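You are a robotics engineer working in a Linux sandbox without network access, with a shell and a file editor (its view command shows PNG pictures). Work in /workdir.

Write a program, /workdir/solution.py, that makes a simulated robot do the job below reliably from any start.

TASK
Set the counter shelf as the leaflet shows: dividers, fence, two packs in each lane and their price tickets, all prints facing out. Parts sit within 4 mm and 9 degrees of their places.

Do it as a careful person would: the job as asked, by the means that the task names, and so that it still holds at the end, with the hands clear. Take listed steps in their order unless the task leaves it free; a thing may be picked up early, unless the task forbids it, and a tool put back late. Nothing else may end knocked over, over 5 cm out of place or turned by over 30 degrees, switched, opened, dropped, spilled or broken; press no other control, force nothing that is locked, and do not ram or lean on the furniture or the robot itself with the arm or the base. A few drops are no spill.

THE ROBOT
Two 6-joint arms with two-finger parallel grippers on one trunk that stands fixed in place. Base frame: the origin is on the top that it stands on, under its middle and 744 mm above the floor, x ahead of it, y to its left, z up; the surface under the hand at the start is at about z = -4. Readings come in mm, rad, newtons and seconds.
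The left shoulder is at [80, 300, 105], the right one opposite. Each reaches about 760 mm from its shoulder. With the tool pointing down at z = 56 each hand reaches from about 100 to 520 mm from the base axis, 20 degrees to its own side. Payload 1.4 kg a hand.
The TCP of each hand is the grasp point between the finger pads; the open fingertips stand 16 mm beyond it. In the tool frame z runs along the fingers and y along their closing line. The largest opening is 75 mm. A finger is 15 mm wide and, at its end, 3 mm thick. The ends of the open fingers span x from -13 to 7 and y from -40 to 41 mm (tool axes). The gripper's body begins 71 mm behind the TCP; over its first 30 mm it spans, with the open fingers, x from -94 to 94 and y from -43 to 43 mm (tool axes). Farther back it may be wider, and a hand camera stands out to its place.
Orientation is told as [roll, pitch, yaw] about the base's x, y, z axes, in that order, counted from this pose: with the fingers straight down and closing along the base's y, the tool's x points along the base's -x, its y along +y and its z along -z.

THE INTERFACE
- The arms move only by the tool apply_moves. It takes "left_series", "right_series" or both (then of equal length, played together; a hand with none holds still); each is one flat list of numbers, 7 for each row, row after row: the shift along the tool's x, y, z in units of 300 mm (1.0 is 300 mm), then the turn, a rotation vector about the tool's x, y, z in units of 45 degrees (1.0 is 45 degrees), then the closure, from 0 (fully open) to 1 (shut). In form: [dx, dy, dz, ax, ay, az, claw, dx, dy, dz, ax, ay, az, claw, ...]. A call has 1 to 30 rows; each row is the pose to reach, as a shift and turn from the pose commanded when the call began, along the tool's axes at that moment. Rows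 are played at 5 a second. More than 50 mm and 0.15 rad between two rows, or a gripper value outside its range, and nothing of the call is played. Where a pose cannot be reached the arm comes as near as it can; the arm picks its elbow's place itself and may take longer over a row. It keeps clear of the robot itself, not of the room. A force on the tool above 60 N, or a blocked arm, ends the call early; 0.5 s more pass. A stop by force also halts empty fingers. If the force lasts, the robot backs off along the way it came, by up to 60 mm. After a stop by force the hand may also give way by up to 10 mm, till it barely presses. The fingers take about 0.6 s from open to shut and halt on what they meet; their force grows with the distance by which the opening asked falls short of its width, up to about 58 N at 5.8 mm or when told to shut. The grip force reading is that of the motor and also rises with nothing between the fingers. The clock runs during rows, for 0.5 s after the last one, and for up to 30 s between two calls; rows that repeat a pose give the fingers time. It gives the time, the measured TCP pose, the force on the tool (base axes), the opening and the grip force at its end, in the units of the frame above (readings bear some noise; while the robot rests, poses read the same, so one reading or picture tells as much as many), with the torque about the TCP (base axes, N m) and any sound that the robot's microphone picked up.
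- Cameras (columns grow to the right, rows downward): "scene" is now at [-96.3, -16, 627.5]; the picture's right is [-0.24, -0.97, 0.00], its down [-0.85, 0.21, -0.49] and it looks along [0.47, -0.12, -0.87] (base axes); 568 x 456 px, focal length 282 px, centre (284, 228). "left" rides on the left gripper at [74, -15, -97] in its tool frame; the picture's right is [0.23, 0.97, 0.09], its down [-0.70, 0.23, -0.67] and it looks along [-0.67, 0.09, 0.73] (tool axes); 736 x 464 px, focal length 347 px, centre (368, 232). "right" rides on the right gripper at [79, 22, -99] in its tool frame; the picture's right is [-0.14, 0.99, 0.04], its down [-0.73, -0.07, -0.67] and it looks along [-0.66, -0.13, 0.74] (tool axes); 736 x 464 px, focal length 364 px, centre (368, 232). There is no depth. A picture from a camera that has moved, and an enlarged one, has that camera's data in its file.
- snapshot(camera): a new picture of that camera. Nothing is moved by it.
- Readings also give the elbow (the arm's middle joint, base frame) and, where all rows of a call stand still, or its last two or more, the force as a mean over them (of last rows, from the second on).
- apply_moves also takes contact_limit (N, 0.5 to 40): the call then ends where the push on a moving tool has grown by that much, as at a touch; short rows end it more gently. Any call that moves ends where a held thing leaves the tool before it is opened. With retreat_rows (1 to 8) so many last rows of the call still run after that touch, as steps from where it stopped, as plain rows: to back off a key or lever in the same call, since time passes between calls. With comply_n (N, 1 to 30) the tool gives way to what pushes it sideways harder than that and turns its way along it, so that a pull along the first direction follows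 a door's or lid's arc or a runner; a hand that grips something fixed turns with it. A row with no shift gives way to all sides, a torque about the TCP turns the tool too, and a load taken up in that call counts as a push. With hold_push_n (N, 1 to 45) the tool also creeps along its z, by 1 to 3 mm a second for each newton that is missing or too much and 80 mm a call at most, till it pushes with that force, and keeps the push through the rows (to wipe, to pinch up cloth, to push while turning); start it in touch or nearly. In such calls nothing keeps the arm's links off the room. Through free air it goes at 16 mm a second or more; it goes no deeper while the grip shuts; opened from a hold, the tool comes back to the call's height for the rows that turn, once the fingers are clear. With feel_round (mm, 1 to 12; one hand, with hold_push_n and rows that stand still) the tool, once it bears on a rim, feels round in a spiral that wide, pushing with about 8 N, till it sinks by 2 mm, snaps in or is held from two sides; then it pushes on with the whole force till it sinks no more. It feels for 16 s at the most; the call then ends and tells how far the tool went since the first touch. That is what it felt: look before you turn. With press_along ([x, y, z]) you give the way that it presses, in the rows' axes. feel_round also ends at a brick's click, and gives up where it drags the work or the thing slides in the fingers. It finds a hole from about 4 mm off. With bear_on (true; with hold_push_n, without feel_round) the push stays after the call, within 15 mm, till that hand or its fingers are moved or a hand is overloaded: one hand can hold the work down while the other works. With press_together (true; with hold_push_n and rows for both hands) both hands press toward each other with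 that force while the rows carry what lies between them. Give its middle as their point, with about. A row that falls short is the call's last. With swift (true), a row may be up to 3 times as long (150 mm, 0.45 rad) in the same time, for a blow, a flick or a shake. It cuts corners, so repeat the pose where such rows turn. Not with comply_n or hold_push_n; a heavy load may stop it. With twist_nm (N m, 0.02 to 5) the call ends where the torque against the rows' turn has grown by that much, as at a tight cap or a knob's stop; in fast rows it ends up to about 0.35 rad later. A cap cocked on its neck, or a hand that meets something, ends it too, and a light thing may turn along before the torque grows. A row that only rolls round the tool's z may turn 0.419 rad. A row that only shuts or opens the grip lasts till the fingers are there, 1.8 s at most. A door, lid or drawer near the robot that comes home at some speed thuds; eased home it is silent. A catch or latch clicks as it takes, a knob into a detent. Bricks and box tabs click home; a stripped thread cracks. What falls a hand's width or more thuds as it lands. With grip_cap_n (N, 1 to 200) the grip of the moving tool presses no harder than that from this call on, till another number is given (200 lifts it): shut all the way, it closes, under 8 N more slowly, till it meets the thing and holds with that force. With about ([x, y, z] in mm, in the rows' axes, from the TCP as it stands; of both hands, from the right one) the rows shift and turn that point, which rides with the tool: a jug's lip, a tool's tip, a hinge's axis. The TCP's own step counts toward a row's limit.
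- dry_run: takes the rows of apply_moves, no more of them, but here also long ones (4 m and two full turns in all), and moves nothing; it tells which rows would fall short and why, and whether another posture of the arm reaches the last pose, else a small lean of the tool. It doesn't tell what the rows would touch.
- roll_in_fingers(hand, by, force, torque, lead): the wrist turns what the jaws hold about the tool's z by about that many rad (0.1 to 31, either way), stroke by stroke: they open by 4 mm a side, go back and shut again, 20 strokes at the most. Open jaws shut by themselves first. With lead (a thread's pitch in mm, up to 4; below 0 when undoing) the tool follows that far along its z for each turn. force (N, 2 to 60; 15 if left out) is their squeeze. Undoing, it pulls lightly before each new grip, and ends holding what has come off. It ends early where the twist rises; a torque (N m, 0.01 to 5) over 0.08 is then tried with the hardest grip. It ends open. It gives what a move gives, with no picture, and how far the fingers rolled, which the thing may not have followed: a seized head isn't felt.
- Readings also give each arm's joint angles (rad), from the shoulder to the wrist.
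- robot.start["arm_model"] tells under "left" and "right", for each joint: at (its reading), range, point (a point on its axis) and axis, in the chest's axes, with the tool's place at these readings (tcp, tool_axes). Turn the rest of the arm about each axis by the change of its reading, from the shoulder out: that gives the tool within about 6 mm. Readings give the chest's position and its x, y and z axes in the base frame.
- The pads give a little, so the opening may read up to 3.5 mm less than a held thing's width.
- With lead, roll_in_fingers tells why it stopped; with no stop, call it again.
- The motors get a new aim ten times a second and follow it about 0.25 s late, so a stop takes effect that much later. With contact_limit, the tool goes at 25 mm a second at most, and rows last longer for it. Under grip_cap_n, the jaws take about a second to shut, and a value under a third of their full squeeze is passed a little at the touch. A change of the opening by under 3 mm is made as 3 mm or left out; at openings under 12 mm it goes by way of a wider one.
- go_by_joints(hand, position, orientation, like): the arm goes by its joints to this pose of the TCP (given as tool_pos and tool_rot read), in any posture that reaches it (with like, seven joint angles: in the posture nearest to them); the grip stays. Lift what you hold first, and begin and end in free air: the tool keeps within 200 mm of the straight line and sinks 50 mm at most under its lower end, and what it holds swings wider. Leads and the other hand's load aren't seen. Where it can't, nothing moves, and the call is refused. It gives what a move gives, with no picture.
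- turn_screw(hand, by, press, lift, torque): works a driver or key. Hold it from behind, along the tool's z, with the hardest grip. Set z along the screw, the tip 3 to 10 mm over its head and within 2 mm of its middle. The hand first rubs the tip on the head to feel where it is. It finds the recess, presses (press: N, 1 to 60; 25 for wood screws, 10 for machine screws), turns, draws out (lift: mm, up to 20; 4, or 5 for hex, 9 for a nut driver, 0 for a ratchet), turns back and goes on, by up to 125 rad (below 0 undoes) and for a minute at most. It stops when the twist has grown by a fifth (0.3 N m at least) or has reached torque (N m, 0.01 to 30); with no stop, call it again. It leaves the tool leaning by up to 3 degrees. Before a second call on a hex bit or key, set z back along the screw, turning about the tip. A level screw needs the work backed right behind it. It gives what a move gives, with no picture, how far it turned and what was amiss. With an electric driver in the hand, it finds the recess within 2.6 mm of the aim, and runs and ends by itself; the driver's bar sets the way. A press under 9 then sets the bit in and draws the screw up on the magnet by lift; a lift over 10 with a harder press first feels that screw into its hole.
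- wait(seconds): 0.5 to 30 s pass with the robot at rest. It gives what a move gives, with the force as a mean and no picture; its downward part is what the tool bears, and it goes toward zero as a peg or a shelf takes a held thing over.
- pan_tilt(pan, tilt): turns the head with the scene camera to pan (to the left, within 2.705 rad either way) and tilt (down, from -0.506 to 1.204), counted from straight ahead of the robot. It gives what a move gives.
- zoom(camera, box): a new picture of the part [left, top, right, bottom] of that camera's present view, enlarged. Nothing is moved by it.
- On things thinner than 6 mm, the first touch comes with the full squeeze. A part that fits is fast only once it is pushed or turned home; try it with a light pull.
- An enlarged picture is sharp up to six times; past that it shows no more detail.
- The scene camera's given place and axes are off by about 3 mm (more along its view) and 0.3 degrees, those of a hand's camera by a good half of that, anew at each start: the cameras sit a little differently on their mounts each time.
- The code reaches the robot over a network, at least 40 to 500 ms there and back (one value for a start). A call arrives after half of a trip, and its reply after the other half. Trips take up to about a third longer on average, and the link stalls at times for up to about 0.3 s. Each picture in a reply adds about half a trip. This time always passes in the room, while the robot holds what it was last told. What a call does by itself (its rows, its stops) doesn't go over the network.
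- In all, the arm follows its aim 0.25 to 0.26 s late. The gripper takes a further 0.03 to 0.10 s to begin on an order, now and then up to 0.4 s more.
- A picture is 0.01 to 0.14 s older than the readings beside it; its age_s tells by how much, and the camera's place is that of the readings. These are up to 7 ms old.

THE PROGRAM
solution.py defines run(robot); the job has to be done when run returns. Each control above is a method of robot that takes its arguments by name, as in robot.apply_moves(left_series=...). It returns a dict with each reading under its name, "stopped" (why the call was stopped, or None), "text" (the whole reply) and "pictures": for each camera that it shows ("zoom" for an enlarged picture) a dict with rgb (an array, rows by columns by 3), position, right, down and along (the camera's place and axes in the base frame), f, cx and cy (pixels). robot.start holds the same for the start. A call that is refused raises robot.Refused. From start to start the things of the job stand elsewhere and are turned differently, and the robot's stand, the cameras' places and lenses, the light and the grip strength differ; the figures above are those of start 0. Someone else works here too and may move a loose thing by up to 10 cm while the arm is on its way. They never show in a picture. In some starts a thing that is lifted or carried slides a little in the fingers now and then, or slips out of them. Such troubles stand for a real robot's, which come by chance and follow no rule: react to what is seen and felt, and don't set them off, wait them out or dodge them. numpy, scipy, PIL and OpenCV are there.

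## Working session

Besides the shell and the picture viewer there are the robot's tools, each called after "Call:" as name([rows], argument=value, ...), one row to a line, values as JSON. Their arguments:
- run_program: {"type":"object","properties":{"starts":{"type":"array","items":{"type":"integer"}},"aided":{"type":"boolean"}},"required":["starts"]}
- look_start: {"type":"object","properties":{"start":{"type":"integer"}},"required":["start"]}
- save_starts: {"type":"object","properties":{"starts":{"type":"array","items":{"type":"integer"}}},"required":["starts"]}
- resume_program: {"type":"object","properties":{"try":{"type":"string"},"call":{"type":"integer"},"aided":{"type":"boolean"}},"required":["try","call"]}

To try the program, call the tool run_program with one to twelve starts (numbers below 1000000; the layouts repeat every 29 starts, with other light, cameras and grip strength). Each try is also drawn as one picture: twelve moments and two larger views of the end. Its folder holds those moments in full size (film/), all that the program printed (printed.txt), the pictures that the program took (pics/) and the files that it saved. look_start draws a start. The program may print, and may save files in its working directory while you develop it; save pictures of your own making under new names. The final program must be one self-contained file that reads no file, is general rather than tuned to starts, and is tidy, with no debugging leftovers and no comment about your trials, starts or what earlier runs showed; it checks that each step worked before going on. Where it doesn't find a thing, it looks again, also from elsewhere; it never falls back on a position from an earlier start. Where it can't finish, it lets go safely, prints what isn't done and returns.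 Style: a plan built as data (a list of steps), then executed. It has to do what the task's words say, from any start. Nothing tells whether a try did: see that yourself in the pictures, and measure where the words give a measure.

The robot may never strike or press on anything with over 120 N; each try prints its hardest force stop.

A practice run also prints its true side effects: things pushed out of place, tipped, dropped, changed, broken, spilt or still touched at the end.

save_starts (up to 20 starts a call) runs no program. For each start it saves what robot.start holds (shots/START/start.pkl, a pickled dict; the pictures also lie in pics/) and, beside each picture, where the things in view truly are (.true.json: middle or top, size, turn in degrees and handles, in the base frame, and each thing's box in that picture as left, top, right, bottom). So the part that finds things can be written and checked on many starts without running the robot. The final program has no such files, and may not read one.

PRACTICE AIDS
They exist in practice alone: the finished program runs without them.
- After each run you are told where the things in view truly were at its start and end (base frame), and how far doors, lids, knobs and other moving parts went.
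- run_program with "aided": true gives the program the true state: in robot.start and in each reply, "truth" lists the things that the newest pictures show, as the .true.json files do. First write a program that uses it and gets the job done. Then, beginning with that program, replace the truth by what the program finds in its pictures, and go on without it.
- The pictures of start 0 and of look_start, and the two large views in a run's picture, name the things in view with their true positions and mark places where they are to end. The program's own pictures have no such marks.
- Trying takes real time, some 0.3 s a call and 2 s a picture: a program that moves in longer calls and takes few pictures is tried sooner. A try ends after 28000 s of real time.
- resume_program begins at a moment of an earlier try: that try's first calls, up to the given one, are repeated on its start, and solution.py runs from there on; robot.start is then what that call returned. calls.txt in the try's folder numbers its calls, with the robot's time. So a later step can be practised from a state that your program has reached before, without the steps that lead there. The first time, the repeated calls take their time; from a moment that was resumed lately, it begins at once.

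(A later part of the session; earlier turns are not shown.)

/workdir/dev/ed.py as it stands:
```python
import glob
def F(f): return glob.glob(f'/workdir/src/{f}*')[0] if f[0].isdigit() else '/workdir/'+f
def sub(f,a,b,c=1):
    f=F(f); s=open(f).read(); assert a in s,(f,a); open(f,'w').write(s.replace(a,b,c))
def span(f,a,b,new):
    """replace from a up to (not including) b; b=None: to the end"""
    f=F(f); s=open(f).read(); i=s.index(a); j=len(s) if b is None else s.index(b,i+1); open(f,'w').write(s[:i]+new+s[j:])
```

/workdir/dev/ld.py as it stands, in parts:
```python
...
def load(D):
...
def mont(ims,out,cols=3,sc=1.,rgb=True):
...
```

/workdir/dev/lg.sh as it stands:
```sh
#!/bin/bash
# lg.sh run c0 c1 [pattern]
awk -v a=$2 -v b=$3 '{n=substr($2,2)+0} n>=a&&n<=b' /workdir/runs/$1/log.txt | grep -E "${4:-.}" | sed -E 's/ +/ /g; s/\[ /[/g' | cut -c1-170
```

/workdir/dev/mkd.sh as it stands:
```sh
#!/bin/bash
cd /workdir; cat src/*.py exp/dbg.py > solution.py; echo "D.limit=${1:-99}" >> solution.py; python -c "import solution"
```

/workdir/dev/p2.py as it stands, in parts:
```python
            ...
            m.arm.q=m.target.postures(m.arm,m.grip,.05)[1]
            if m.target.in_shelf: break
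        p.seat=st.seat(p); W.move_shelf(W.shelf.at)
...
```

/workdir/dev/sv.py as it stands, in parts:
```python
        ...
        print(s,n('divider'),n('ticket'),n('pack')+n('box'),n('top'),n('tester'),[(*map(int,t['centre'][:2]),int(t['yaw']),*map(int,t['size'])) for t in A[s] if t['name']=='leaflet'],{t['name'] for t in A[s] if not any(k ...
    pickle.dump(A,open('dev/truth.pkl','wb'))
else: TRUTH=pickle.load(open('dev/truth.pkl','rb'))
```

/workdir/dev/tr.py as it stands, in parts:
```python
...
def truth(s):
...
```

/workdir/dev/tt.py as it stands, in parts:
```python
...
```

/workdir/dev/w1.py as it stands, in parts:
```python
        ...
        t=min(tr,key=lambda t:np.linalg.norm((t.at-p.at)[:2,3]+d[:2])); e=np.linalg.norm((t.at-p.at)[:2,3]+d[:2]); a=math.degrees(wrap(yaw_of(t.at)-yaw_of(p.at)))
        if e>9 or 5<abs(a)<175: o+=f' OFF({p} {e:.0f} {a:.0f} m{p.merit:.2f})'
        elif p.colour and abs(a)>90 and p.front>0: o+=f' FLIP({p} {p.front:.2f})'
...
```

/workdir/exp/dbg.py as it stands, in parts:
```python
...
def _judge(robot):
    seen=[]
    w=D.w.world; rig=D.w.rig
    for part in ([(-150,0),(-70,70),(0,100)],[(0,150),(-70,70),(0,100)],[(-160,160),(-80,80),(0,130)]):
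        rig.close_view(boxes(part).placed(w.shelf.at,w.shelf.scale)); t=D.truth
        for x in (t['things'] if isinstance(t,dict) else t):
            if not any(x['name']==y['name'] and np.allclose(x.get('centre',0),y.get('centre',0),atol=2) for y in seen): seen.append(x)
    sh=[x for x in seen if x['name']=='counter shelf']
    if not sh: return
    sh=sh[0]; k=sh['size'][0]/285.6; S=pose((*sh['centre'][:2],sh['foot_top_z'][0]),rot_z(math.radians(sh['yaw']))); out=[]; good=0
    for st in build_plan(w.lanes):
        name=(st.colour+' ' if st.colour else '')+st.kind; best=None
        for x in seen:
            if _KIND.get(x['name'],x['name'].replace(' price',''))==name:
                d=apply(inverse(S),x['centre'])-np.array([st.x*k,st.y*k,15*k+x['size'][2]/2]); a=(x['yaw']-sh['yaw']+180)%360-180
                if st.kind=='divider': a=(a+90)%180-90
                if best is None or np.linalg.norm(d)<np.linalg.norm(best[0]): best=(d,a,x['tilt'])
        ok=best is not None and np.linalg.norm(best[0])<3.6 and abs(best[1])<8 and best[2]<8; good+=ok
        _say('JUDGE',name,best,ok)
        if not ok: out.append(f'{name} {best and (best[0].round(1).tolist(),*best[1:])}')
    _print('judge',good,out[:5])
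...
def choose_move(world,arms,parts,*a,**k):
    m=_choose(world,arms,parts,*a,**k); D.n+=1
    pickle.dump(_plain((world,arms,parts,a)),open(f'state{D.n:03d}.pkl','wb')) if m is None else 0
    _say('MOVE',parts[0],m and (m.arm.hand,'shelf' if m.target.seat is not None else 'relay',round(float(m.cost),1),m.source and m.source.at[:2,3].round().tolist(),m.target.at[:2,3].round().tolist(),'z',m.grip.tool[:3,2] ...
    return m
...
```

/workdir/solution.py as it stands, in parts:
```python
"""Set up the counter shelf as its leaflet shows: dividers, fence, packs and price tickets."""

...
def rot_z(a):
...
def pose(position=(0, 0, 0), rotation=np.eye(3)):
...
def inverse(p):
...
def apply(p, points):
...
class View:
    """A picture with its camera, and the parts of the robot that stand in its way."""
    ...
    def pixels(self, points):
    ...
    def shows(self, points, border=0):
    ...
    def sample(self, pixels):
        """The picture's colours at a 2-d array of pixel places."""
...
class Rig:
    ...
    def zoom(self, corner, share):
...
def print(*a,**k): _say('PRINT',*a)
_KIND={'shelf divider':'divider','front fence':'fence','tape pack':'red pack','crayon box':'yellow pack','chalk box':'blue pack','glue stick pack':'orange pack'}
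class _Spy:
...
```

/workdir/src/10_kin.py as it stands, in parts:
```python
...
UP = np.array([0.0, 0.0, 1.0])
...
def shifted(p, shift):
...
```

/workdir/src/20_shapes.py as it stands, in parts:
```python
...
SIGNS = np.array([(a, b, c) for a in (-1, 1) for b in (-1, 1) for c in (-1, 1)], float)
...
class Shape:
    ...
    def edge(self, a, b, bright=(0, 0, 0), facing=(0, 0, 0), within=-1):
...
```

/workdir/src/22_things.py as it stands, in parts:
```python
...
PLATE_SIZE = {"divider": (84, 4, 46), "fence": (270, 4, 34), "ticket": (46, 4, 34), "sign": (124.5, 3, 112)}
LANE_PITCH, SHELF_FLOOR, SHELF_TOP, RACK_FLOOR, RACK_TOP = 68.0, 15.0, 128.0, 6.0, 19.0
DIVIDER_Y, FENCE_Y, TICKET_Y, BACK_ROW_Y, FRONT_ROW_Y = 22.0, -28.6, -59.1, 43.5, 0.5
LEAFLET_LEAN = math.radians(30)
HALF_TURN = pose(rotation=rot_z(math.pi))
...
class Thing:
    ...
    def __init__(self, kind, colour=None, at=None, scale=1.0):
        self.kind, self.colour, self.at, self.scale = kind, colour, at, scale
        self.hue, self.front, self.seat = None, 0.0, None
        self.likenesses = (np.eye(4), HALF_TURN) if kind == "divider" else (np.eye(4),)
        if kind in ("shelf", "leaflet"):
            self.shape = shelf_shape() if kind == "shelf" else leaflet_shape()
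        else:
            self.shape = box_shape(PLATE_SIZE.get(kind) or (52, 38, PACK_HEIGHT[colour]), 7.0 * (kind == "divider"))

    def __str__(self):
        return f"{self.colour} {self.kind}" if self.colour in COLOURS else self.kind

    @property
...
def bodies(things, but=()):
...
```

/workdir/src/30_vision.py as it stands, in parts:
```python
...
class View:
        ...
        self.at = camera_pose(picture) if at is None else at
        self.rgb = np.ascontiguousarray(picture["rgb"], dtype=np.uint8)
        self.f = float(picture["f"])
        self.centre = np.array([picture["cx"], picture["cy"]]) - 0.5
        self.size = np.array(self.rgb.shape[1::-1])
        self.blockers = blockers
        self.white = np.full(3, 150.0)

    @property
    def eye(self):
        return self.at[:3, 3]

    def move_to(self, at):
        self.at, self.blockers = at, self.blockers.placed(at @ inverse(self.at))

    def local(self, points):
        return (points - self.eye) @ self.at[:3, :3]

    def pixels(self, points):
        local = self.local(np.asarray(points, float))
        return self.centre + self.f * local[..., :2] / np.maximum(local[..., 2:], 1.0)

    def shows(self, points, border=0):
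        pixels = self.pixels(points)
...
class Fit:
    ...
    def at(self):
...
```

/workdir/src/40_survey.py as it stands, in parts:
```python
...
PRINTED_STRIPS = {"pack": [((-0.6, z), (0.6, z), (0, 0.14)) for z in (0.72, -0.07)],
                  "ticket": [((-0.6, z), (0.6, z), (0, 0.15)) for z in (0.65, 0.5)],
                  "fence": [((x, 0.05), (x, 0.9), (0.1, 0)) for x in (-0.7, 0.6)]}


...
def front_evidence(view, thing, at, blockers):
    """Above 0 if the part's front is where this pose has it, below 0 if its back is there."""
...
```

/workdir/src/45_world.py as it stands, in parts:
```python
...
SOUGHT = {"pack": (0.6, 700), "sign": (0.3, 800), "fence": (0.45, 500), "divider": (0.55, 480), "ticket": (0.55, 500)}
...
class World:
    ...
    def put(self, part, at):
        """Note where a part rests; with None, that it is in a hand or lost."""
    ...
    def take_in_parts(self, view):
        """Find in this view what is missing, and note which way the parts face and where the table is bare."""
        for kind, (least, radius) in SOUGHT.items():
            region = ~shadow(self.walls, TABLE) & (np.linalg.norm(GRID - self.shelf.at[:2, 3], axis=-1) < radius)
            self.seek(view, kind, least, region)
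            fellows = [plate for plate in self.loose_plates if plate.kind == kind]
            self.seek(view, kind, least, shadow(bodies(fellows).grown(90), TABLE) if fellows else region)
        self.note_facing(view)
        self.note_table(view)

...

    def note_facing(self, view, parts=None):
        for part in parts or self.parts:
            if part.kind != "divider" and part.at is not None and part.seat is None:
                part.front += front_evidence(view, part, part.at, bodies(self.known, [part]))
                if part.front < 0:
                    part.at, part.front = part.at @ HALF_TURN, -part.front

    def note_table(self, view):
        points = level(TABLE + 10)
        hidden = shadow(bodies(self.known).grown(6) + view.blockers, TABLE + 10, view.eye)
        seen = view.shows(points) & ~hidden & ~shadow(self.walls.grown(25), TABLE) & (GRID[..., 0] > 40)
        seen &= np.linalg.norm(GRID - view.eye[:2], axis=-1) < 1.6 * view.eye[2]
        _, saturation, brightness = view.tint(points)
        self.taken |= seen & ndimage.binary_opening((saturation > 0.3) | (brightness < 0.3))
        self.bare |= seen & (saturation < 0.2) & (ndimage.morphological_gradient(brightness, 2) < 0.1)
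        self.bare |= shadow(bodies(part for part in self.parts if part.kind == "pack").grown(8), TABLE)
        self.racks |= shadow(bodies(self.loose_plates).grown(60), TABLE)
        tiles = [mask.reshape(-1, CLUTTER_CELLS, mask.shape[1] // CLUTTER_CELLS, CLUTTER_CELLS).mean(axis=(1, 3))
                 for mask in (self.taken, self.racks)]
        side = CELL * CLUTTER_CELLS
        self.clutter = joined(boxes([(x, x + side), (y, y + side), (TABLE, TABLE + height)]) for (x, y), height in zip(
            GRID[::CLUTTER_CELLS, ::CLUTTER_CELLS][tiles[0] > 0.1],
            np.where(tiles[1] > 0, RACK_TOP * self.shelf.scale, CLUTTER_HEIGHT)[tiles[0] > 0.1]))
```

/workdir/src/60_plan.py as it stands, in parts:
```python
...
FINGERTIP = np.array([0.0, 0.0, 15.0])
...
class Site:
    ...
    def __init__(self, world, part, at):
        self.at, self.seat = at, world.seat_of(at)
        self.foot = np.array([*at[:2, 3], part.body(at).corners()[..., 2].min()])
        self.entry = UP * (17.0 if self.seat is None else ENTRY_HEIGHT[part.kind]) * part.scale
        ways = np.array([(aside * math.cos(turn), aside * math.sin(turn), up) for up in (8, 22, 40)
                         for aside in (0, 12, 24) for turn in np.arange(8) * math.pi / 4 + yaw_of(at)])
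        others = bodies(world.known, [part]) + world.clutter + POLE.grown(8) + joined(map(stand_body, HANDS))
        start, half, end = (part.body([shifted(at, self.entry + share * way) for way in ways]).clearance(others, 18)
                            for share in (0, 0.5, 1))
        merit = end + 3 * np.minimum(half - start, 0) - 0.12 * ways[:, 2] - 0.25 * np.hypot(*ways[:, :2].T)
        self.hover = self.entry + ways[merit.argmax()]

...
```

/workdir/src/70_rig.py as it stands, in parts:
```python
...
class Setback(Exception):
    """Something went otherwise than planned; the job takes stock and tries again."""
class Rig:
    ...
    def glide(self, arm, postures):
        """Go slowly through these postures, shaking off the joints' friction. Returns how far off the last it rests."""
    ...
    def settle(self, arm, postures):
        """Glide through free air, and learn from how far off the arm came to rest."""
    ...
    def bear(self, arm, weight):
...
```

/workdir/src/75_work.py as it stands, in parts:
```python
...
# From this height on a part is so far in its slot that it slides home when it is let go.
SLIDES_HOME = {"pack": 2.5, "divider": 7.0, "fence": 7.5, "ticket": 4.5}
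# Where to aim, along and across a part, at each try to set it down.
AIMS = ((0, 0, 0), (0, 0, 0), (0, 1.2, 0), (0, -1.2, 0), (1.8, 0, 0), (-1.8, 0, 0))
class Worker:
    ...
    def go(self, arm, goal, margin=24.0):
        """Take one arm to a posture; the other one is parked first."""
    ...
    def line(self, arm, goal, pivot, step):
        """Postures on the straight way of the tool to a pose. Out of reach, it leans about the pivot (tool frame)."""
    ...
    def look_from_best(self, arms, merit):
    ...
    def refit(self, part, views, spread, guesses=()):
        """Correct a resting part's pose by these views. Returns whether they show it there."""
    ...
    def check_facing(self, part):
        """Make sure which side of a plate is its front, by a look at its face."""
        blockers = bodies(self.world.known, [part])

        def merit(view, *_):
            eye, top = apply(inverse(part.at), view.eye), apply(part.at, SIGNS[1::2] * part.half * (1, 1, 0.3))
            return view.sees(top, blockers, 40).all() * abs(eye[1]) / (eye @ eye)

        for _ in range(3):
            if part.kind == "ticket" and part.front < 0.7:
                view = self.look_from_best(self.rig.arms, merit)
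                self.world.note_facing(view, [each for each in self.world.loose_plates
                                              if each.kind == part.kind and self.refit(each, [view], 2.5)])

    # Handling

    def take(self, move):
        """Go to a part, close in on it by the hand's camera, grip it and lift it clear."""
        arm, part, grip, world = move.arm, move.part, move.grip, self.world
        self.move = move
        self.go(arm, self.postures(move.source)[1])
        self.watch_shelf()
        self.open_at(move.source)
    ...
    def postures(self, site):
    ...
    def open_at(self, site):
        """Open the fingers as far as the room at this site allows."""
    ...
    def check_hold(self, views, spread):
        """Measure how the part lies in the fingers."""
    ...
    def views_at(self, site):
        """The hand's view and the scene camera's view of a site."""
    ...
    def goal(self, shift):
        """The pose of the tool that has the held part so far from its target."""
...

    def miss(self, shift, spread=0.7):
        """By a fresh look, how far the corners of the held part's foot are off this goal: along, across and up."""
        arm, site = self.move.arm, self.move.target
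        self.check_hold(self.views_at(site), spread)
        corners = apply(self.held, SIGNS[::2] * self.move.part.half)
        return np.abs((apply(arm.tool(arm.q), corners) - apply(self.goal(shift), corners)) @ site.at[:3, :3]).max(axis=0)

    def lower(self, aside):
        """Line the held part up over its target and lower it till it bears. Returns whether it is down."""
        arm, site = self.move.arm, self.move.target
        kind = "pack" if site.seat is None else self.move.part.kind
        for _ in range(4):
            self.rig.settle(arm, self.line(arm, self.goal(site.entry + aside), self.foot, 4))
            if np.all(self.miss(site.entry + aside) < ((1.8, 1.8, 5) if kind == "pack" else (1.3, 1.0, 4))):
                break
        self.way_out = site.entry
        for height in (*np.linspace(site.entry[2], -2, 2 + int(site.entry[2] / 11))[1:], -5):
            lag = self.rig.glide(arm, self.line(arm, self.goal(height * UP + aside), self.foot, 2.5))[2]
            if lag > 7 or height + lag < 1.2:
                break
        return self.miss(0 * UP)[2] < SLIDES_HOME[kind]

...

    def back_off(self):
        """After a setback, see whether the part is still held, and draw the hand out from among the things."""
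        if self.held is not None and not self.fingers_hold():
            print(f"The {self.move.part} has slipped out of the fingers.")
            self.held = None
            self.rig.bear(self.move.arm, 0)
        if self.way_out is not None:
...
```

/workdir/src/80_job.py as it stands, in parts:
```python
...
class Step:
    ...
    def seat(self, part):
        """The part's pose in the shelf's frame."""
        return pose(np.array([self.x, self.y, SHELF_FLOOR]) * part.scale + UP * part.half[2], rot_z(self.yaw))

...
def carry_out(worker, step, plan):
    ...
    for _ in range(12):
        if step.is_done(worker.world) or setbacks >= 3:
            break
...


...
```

View /workdir/v/a.png

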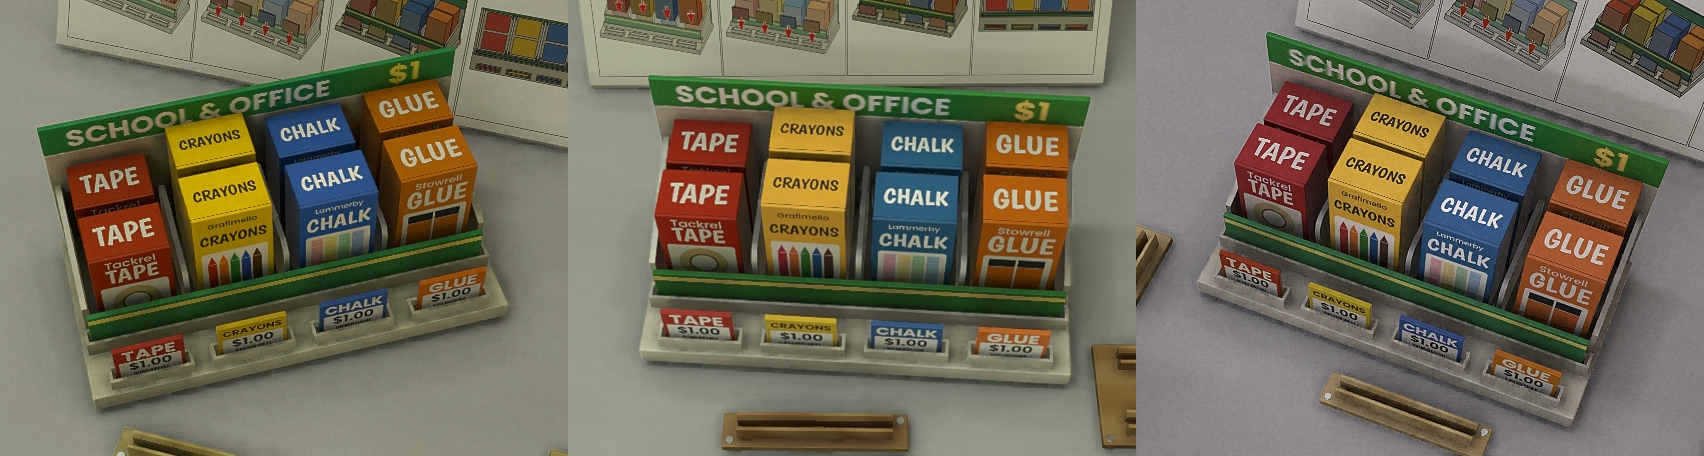

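```bash
cd /workdir && cp solution.py dev/old/sol_024.py; dev/lg.sh 024_start16 140 275 "refit|MOVE"; python dev/tt.py '024*16' fence 140 400 | tail -12; for s in 9 22; do dev/lg.sh 024_start$s 0 9999 | grep -E "hold|refit|STEP pack" | grep -B3 "STEP pack" | grep -v -E "STEP|--" | sed -E 's/.*foot-target (\[[^]]*\]).*/\1/; s/.*front [0-9.]+//' | paste - - - ; done
```

```text
 225 c141 refit fence True #51 s0.87/119 [-0.2 0.2 -0. -0. -0. 0.1] front 1.4 False
 229 c143 refit fence True #52 s0.89/105 [0.1 0.4 -0.1 0.1 0.1 -0.1] front 1.4 False
 258 c162 refit fence True #60 s0.87/146 [-3.6 0.6 -2.4 0.1 0. -0.1] front 1.4 [-2.6 -30.2 29. -0. -0. 0.2]
 258 c163 MOVE fence ('left', 'shelf', 2.2, [350.0, 32.0], [354.0, 31.0], 'z', [0.0, 0.0, -1.0], 'y', [0.0, 1.0, 0.0])
 262 c167 refit fence True #62 s0.98/29 [-0. -0. -0. -0. -0. 0.] front 1.4 [-2.6 -30.3 29. -0. -0. 0.2]
 265 c169 refit fence True #63 s0.91/32 [-0. -0. 0.3 0. -0. 0.1] front 1.4 [-2.6 -30.3 29.3 -0. -0. 0.4]
 269 c171 refit fence True #64 s0.85/40 [2.7 0.9 0.2 0. 0. -0.2] front 1.4 [-2.6 -27.4 29.5 -0. 0. 0.2]
 272 c173 refit fence True #65 s0.99/30 [-3.2 -1.1 -0. 0. -0. -0. ] front 1.4 [-2.6 -30.8 29.4 0. 0. 0.2]
 275 c175 refit fence True #66 s0.84/34 [0. 0. 0.3 0. -0. 0.2] front 1.4 [-2.6 -30.8 29.8 0. 0. 0.3]
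 303 c196 refit fence True #76 s0.81/151 [-0.1 -0. -0.3 0. 0. 0. ] front 1.4 [-0.3 -30.3 28.8 -0. -0. -0. ]
 303 c197 MOVE fence ('left', 'shelf', 2.4, [350.0, 30.0], [353.0, 31.0], 'z', [0.0, 0.0, -1.0], 'y', [0.0, 1.0, 0.0])
 306 c201 refit fence True #78 s0.95/40 [3.1 1.1 -0.1 -0. 0. 0.2] front 1.4 [-0.4 -27.1 28.8 -0. -0. 0.2]
 310 c203 refit fence True #79 s0.88/34 [0. 0. -0.1 -0. -0. 0. ] front 1.4 [-0.4 -27. 28.7 -0. -0. 0.2]
 313 c205 refit fence True #80 s0.98/27 [-3.2 -1.1 -0.3 0. -0. -0.2] front 1.4 [-0.4 -30.5 28.4 0. -0. 0.1]
 316 c207 refit fence True #81 s0.91/39 [1.9 0.7 0.3 -0. 0. 0. ] front 1.4 [-0.4 -28.4 28.7 -0. -0. 0.1]
 319 c209 refit fence True #82 s0.81/40 [1.3 0.5 0.1 -0. 0. 0. ] front 1.4 [-0.4 -27. 28.8 -0. -0. 0.2]
 348 c228 refit fence True #90 s0.82/152 [0.2 -0. -0.4 -0. -0. -0. ] front 1.4 [-2.5 -30.1 29.1 -0. 0. -0. ]
 348 c229 MOVE fence ('left', 'shelf', 2.2, [349.0, 32.0], [353.0, 31.0], 'z', [0.0, 0.0, -1.0], 'y', [0.0, 1.0, 0.0])
 351 c233 refit fence True #92 s0.92/36 [-0.1 -0. 0.3 0. -0. 0.2] front 1.4 [-2.5 -30.3 29.4 -0. 0. 0.2]
 355 c235 refit fence True #93 s0.88/44 [3.3 1.1 0.1 -0. 0. -0. ] front 1.4 [-2.5 -26.8 29.5 -0. 0. 0.2]
 357 c237 refit fence True #94 s0.89/40 [0.1 0. 0. -0. -0. 0.1] front 1.4 [-2.5 -26.6 29.5 -0. -0. 0.4]
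 361 c239 refit fence True #95 s0.83/39 [-0. -0. 0. 0. 0. -0.1] front 1.4 [-2.5 -26.7 29.5 -0. -0. 0.2]
 390 c260 refit fence True #105 s0.87/147 [-3.7 0.6 -2.3 -0. 0. -0. ] front 1.4 [-2.5 -30.2 28.8 -0. -0. -0.1]
 390 c261 MOVE fence ('left', 'shelf', 2.3, [349.0, 32.0], [353.0, 31.0], 'z', [0.0, 0.0, -1.0], 'y', [0.0, 1.0, 0.0])
 393 c265 refit fence True #107 s0.91/30 [-0. -0. -0.3 -0. 0. 0.1] front 1.4 [-2.5 -30.3 28.6 -0. -0. 0. ]
 396 c267 refit fence True #108 s0.99/31 [-0.1 -0. 0.1 0. -0. 0.1] front 1.4 [-2.5 -30.3 28.7 -0. -0. 0.1]
 400 c269 refit fence False #109 s0.91/28 [-2.8 -1. 0.3 0. -0. -0. ] front 1.4 [-2.5 -30.3 28.7 -0. -0. 0.1]
217 ('sh', 0.7, -25.6, 49.0, 0.0, 0, [33.0, 65.0])
220 ('sh', 1.0, -24.7, 40.0, 0.0, 0, [24.0, 57.0])
221 ('sh', -0.6, -26.2, 31.0, 0.0, 0, [15.0, 46.0])
240 ('sh', -0.2, -25.3, 31.0, 0.0, 0, [15.0, 47.0])
241 ('sh', -0.2, -25.3, 49.0, 0.0, 0, [33.0, 65.0])
242 ('sh', 0.0, -30.7, 62.0, 0.0, 0, [46.0, 79.0])
244 ('sh', 2.5, -32.6, 59.0, -1.0, 0, [43.0, 74.0])
247 ('sh', 1.0, -27.8, 46.0, -1.0, 1, [30.0, 62.0])
250 ('sh', 0.7, -25.6, 49.0, 0.0, 0, [33.0, 65.0])
253 ('sh', -0.2, -25.3, 41.0, 0.0, 0, [25.0, 57.0])
254 ('sh', -1.5, -25.9, 31.0, 0.0, 0, [15.0, 47.0])
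257 ('sh', -1.5, -25.9, 31.0, 0.0, 0, [15.0, 46.0])
[0.3 -0.7 53.3 -0.3 0. -0.3]	[0.2 4. 1.5 0.4 -0.3 -0. ]	 [-102.3 46. 55.2 -0. 0.1 -0.1]
[-0.3 -0.4 56. 0. -0.4 -0.2]	[0.4 -1.6 2. 0.3 -0.1 -0.4]	 [34.7 42. 59.5 0.3 0.1 -0.6]
[1.6 1. 56.1 0.1 -0.5 -0.2]	[1.4 2.5 1.9 0.7 -0.6 -0.4]	 [103.5 44.9 62.1 0.6 0. -0.1]
[-0.4 -0.2 52.3 -0.2 -0. 0. ]	[0.1 2.2 1.8 0.1 0.3 0.2]	 [-34.2 45.9 63.4 0.1 -0.1 -0.8]
[0.1 0.7 51.4 1.3 2.5 -0.1]	[-0.4 0.8 0.6 0.2 0.2 0.4]	 [-103.1 1.6 54.1 0.4 -0.2 0.2]
[0.3 -0.8 52.4 -0.1 -0.1 0.2]	[-0.4 1. 2. 0.1 0.4 -0.2]	 [34. 1.8 59.9 0.3 0.3 -0.2]
[1.7 -0.5 53. -0.2 -0.2 -0.1]	[-0.7 2.3 1.6 1.1 0.5 -0.1]	 [101.6 1.4 61.7 0.7 0.1 0. ]
[-0. -1.8 51.2 -0.7 0.2 0. ]	[-0. 0.3 2.1 0.3 -0.2 -0.2]	 [-33.8 0.3 64.4 0.5 -0.1 -0.9]
[0.8 -0. 49.7 -0. -0. 0.1]	[1.5 4.3 1.9 1. -0.4 0.2]	 [-95.2 43. 52.2 0.8 -0.1 -0.3]
[-0.3 0.2 49.3 -0.3 -0.2 -0.1]	[1.5 3.6 1.7 0.1 -0.5 -0.2]	 [33.3 43.1 56.4 0.4 -0.2 -0.8]
[0.8 0. 50.4 0.2 -0.1 -0.3]	[0.1 1.3 1.7 0.4 -0.4 0.1]	 [96.7 42.4 58.3 0.5 -0.2 -0.1]
[-0. 0.6 49.6 0.9 -0.1 0.3]	[0.8 0.8 1.3 -0. -0.4 -0.5]	 [-31.4 41.5 59.9 0.5 -0. -0.8]
[0.6 -0. 51.1 0.2 0.1 -0.1]	[-0.5 2.5 1.5 0.7 -0. 0.3]	 [-97.2 1.9 52.7 -0. -0.1 0. ]
[0.1 -0.6 51.1 0.1 0.1 0. ]	[-0.3 0.7 1.5 -0.2 -0. -0.1]	 [32.3 1.4 56.2 -0.4 -0.1 -0.2]
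[-0.7 0.5 49.1 3. -3. -0.1]	[2.8 0. 1. 0.6 -1. -0.3]	 [99.1 -0.2 57.7 0. -0.2 -0.6]
[0.4 -1.1 48.5 -0. -0. 0.1]	[0.9 1.8 1.5 0.3 -0.5 -0.3]	 [-31.2 1.8 60.5 0.4 -0.3 -0.7]
```

```bash
cd /workdir && python - <<'E'
import cv2,glob,numpy as np,sys
sys.path.insert(0,'dev')
from ld import *
D='/workdir/runs/024_start16/'
fs=[glob.glob(D+p)[0] for p in ('f060re0*','f060re1*','f065re0*')]
ims=[cv2.imread(f) for f in fs]
L=sorted(glob.glob(D+'pics/*right.png'),key=lambda f:int(f.split('/')[-1].split('_')[0]))
ims.append(cv2.imread(L[-1]))
ims=[cv2.resize(i,(736,464)) for i in ims]
mont(ims,'/workdir/v/a.png',2,1,False)
E
```

```text
(no output)
```

View /workdir/v/a.png

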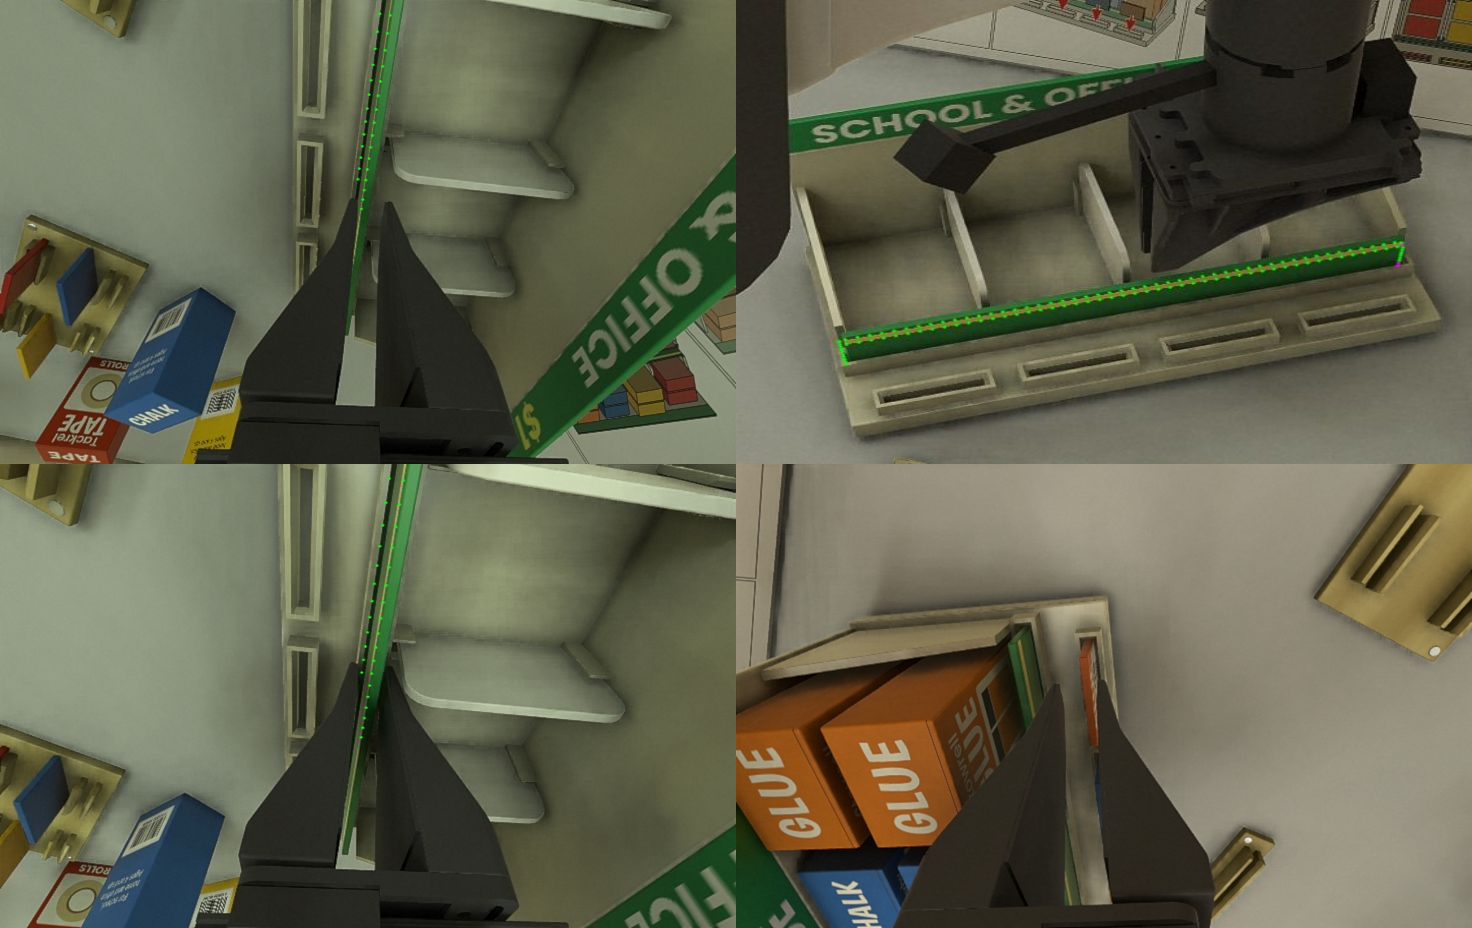

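```bash
cd /workdir && python - <<'E'
import cv2,glob,numpy as np,sys,json,pickle
sys.path.insert(0,'dev')
import solution as S
from ld import *
T=pickle.load(open('dev/truth.pkl','rb'))
out=[]
D='/workdir/runs/024_start16/'
def rect(f,at,side,k,x0=-135,x1=135):
    d=json.load(open(f.replace('.png','.json'))); d['rgb']=cv2.imread(f); v=S.View(d)
    X,Z=np.meshgrid(np.linspace(x0,x1,700),np.arange(25,-25,-1/4))
    P=S.apply(at,np.stack([X,0*X+side*2,Z],-1)*k); return v.sample(v.pixels(P)).astype(np.uint8)
Z=sorted(glob.glob(D+'pics/*zoom.png'),key=lambda f:int(f.split('/')[-1].split('_')[0]))
a=cv2.resize(cv2.imread(Z[-1])[200:400,60:410],None,fx=2,fy=2)
b=cv2.resize(cv2.imread([z for z in Z if int(z.split('/')[-1].split('_')[0])>205][0])[200:400,60:410],None,fx=2,fy=2)
# backs
ims=[a,b]
for f in sorted(glob.glob(D+'pics/*left.json')+glob.glob('/workdir/runs/024_start22/pics/*left.json')+glob.glob('/workdir/runs/024_start9/pics/*left.json')):
    n=int(f.split('/')[-1].split('_')[0])
    if n>150: continue
    s=f.split('start')[1].split('/')[0]; c,y={'16':((234,75,21),-102),'22':((192,78,17),-94),'9':((222,10,21),-92)}[s]
    d=json.load(open(f)); d['rgb']=cv2.imread(f.replace('json','png')); v=S.View(d); at=S.pose(c,S.rot_z(np.radians(y)))
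    e=S.apply(S.inverse(at),v.eye)
    if v.shows(np.array([c],float),90)[0] and abs(e[1])>50: out.append((e[1]/(e@e),f,v.pixels(np.array(c,float)).astype(int),d['rgb']))
out.sort(key=lambda x:x[0])
for o in (out[0],out[-1]):
    print(o[:3]); x,y=o[2]; ims.append(cv2.resize(o[3][y-50:y+50,x-87:x+88],(700,400),interpolation=cv2.INTER_CUBIC))
mont(ims,'/workdir/v/a.png',2,1,False)
print([(s,[t['yaw'] for t in json.load(open(f'shots/{s}/pics/000_scene.true.json'))['things'] if t['name'] in('front fence','counter shelf')]) for s in range(29)])
E
```

```text
(np.float64(-0.0014347802040076579), '/workdir/runs/024_start16/pics/034_left.json', array([202, 111]))
(np.float64(0.0011936254032909215), '/workdir/runs/024_start22/pics/044_left.json', array([123, 285]))
[(0, [176.0, -94.0]), (1, [129.0, -84.0]), (2, [103.0, -79.0]), (3, [-99.0, -93.0]), (4, [88.0, -93.0]), (5, [-89.0, -93.0]), (6, [-97.0, -97.0]), (7, [-79.0, -82.0]), (8, [-107.0, -82.0]), (9, [-95.0, -92.0]), (10, [-64.0, -78.0]), (11, [-85.0, -85.0]), (12, [-91.0, -88.0]), (13, [1.0, -88.0]), (14, [-115.0, -99.0]), (15, [-97.0, -98.0]), (16, [-71.0, -102.0]), (17, [-86.0, -87.0]), (18, [-90.0, -91.0]), (19, [-78.0, -84.0]), (20, [-71.0, -85.0]), (21, [-89.0, -87.0]), (22, [-95.0, -94.0]), (23, [-83.0, -96.0]), (24, [-96.0, -98.0]), (25, [-68.0, -76.0]), (26, [-94.0, -95.0]), (27, [-100.0, -94.0]), (28, [-177.0, -82.0])]
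```

View /workdir/v/a.png

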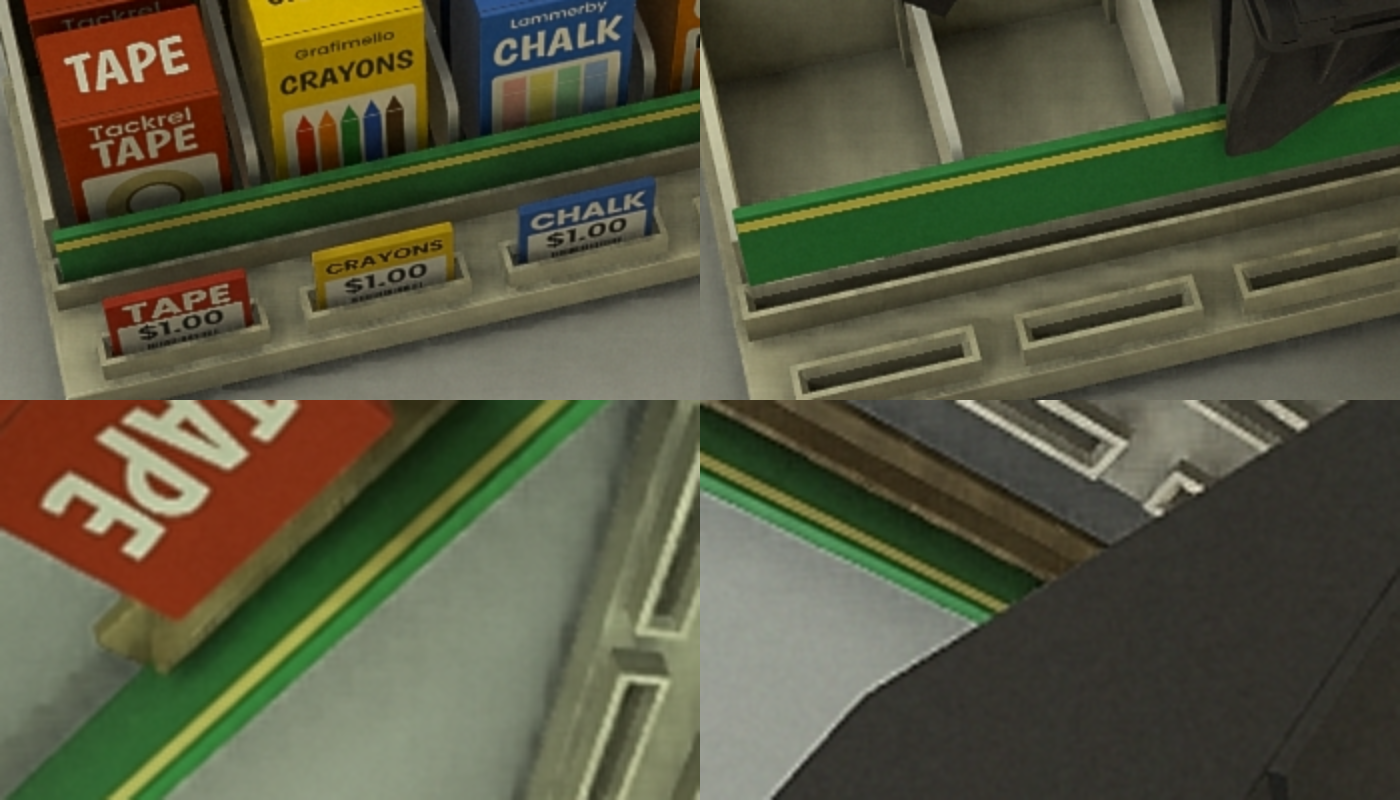

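```bash
cd /workdir && python - <<'E'
import cv2,numpy as np
from scipy import ndimage
np.set_printoptions(linewidth=250)
im=cv2.imread('v/a.png').astype(float)
best=None
for s in np.arange(-.23,-.19,.002):
    X,Y=np.meshgrid(np.arange(780,900),np.arange(190,290))
    p=np.stack([ndimage.map_coordinates(im[...,c],[Y+s*(X-780),X],order=1).mean(1) for c in range(3)],1)
    g=np.linalg.norm(np.gradient(p,axis=0),axis=1)
    if best is None or g@g>best[0]: best=(g@g,g,p)
g=best[1]
print([(round(i+.5*(g[i-1]-g[i+1])/(g[i-1]-2*g[i]+g[i+1]),1),round(g[i],1)) for i in range(1,99) if g[i]>g[i-1] and g[i]>g[i+1] and g[i]>2])
E
```

```text
[(np.float64(8.6), np.float64(18.7)), (np.float64(19.3), np.float64(18.2)), (np.float64(24.8), np.float64(44.7)), (np.float64(34.0), np.float64(45.5)), (np.float64(88.8), np.float64(31.6)), (np.float64(92.1), np.float64(11.0)), (np.float64(96.8), np.float64(2.5))]
```

```bash
cd /workdir && PYTHONPATH=dev python - <<'E'
from ed import *
sub('22','''        self.likenesses = (np.eye(4), HALF_TURN) if kind == "divider" else (np.eye(4),)''','''        self.likenesses = (np.eye(4), HALF_TURN) if kind in ("divider", "fence") else (np.eye(4),)''')
sub('22','''PACK_HEIGHT[colour]), 7.0 * (kind == "divider"))
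''','''PACK_HEIGHT[colour]), 7.0 * (kind == "divider"))
        if kind == "fence":
            for side, (z, bright) in itertools.product((-1, 1), FENCE_STRIPE):
                self.shape.edge((-134, 1.85 * side, z), (134, 1.85 * side, z), (0, 0, bright), (0, side, 0))
''')
sub('22',"LEAFLET_LEAN =","FENCE_STRIPE = ((10.1, 1), (14.4, -1))\nLEAFLET_LEAN =")
sub('22',"LANE_PITCH, SHELF_FLOOR, SHELF_TOP, RACK_FLOOR, RACK_TOP = 68.0, 15.0, 128.0, 6.0, 19.0","LANE_PITCH, SHELF_FLOOR, SEAT_LEVEL, SHELF_TOP, RACK_FLOOR, RACK_TOP = 68.0, 15.0, 16.0, 128.0, 6.0, 19.0")
sub('80',"SHELF_FLOOR","SEAT_LEVEL")
sub('40',''',
                  "fence": [((x, 0.05), (x, 0.9), (0.1, 0)) for x in (-0.7, 0.6)]}''',"}")
span('45',"    def note_facing","    def note_table",'''    def note_facing(self, view, parts):
        for part in parts:
            if part.kind in PRINTED_STRIPS and part.at is not None:
                part.front += front_evidence(view, part, part.at, bodies(self.known, [part]))
                if part.front < 0:
                    self.put(part, part.at @ HALF_TURN)
                    part.front = -part.front

''')
sub('45',"        self.note_facing(view)\n","        self.note_facing(view, wanted)\n")
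sub('45',"""        for kind, (least, radius) in SOUGHT.items():
""","""        wanted = self.missing
        for kind, (least, radius) in SOUGHT.items():
""")
span('75',"        for _ in range(3):\n            if part.kind == \"ticket\"","    # Handling",'''        for _ in range(4):
            if part.kind not in PRINTED_STRIPS or part.front > 0.7:
                return
            view = self.look_from_best(self.rig.arms, merit)
            self.world.note_facing(view, [each for each in self.world.loose if each.front < 0.7
                                          and each.kind in PRINTED_STRIPS and self.refit(each, [view], 1.5)])

''')
sub('75',"which side of a plate is","which side of a part is")
sub('45','''    @property
    def loose_plates(self):
        return [part for part in self.parts if part.kind != "pack" and part.at is not None and part.seat is None]
''','''    @property
    def loose(self):
        return [part for part in self.parts if part.at is not None and part.seat is None]

    @property
    def loose_plates(self):
        return [part for part in self.loose if part.kind != "pack"]
''')
span('75',"    def miss(","    def back_off",'''    def misses(self, shift):
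        """How far each corner of the held part's foot is off this goal: along, across and up."""
        arm, corners = self.move.arm, apply(self.held, SIGNS[::2] * self.move.part.half)
        return (apply(arm.tool(arm.q), corners) - apply(self.goal(shift), corners)) @ self.move.target.at[:3, :3]

    def line_up(self, aside):
        arm, site = self.move.arm, self.move.target
        for _ in range(4):
            self.rig.settle(arm, self.line(arm, self.goal(site.entry + aside), self.foot, 4))
            self.check_hold(self.views_at(site), 0.7)
            if np.all(np.abs(self.misses(site.entry + aside)) < ((1.3, 1.0, 4) if site.slotted else (2, 2, 5))):
                return

    def lower(self, start, aside):
        """Lower the held part till it bears. Returns whether it is down."""
        arm, site = self.move.arm, self.move.target
        self.way_out = site.entry
        for height in (*np.linspace(start, -1, 2 + int(start / 11))[1:], -4):
            lag = self.rig.glide(arm, self.line(arm, self.goal(height * UP + aside), self.foot, 2.5))[2]
            if lag > 7 or height + lag < 1.5:
                break
        self.check_hold(self.views_at(site), 0.7)
        return self.misses(0 * UP)[:, 2].max() < (SLIDES_HOME[self.move.part.kind] if site.slotted else 2.5)

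    def set_down(self):
        arm, site = self.move.arm, self.move.target
        for aside in np.array(AIMS) @ site.at[:3, :3].T:
            self.line_up(aside)
            if self.lower(site.entry[2], aside):
                break
        else:
            raise Setback(f"the {self.move.part} doesn't go into its place")
        for _ in range(4):
            off = site.at[:3, :2] @ self.misses(0 * UP).mean(axis=0)[:2]
            if site.slotted or site.seat is None or np.linalg.norm(off) < 1.3:
                return
            aside = aside - 0.6 * off
            self.rig.glide(arm, self.line(arm, self.goal(7 * UP + aside), self.foot, 2.5))
            self.lower(7, aside)

    def leave(self, move):
        """Carry the held part to the move's target, set it down there, let go and see that it stays."""
        world, arm, part, site = self.world, move.arm, move.part, move.target
        self.move = move
        self.go(arm, self.postures(site)[3])
        self.check_hold(self.views_at(site), 2.0)
        self.set_down()
        tool = arm.tool(arm.q)
        self.open_at(site)
        guesses = self.goal(0 * UP) @ self.held, tool @ self.held
        self.held = self.way_out = None
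        self.rig.bear(arm, 0)
        world.put(part, guesses[0])
        self.rig.glide(arm, self.line(arm, shifted(tool, UP * (move.grip.depth + 20)), FINGERTIP, 3))
        views = self.views_at(site)
        if not self.refit(part, views, 0.5 if site.slotted else 1.5, guesses):
            world.put(part, None)
            raise Setback(f"the {part} didn't stay where it was put")
        world.note_facing(views[0], [part])

''')
sub('75','{"pack": 2.5, "divider": 7.0, "fence": 7.5, "ticket": 4.5}','{"divider": 6.0, "fence": 6.5, "ticket": 3.5}')
sub('60',"        self.foot = np","        self.slotted = self.seat is not None and part.kind != \"pack\"\n        self.foot = np")
sub('exp/dbg.py',"([(-150,0),(-70,70),(0,100)],[(0,150),(-70,70),(0,100)],","([(85,120),(-70,-55),(20,50)],[(85,120),(-190,-60),(20,50)],")
sub('exp/dbg.py',"if not ok: out.append","if not ok and len(out)<2: out.append")
sub('80',"setbacks >= 3","setbacks >= 4")
sub('dev/w1.py'," m{p.merit:.2f}","")
sub('dev/p1.py',"m.target.in_shelf","m.target.seat is not None")
sub('dev/p2.py',"m.target.in_shelf","m.target.seat is not None")
E
dev/mkd.sh; cat dev/par.sh; (time dev/par.sh w1) 2>&1 | cut -c1-150 | tail -34
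```

```text
#!/bin/bash
export OMP_NUM_THREADS=1 OPENBLAS_NUM_THREADS=1; cd /workdir; python dev/$1.py $(seq 0 14) >/tmp/a 2>&1 & python dev/$1.py $(seq 15 28) >/tmp/b 2>&1; wait; cat /tmp/a /tmp/b
Traceback (most recent call last):
  File "/workdir/dev/w1.py", line 3, in <module>
    W=World(); t0=time.time()
                  ^^^^
NameError: name 'time' is not defined. Did you forget to import 'time'?
Traceback (most recent call last):
  File "/workdir/dev/w1.py", line 3, in <module>
    W=World(); t0=time.time()
                  ^^^^
NameError: name 'time' is not defined. Did you forget to import 'time'?

real	0m0.462s
user	0m0.768s
sys	0m0.060s
```

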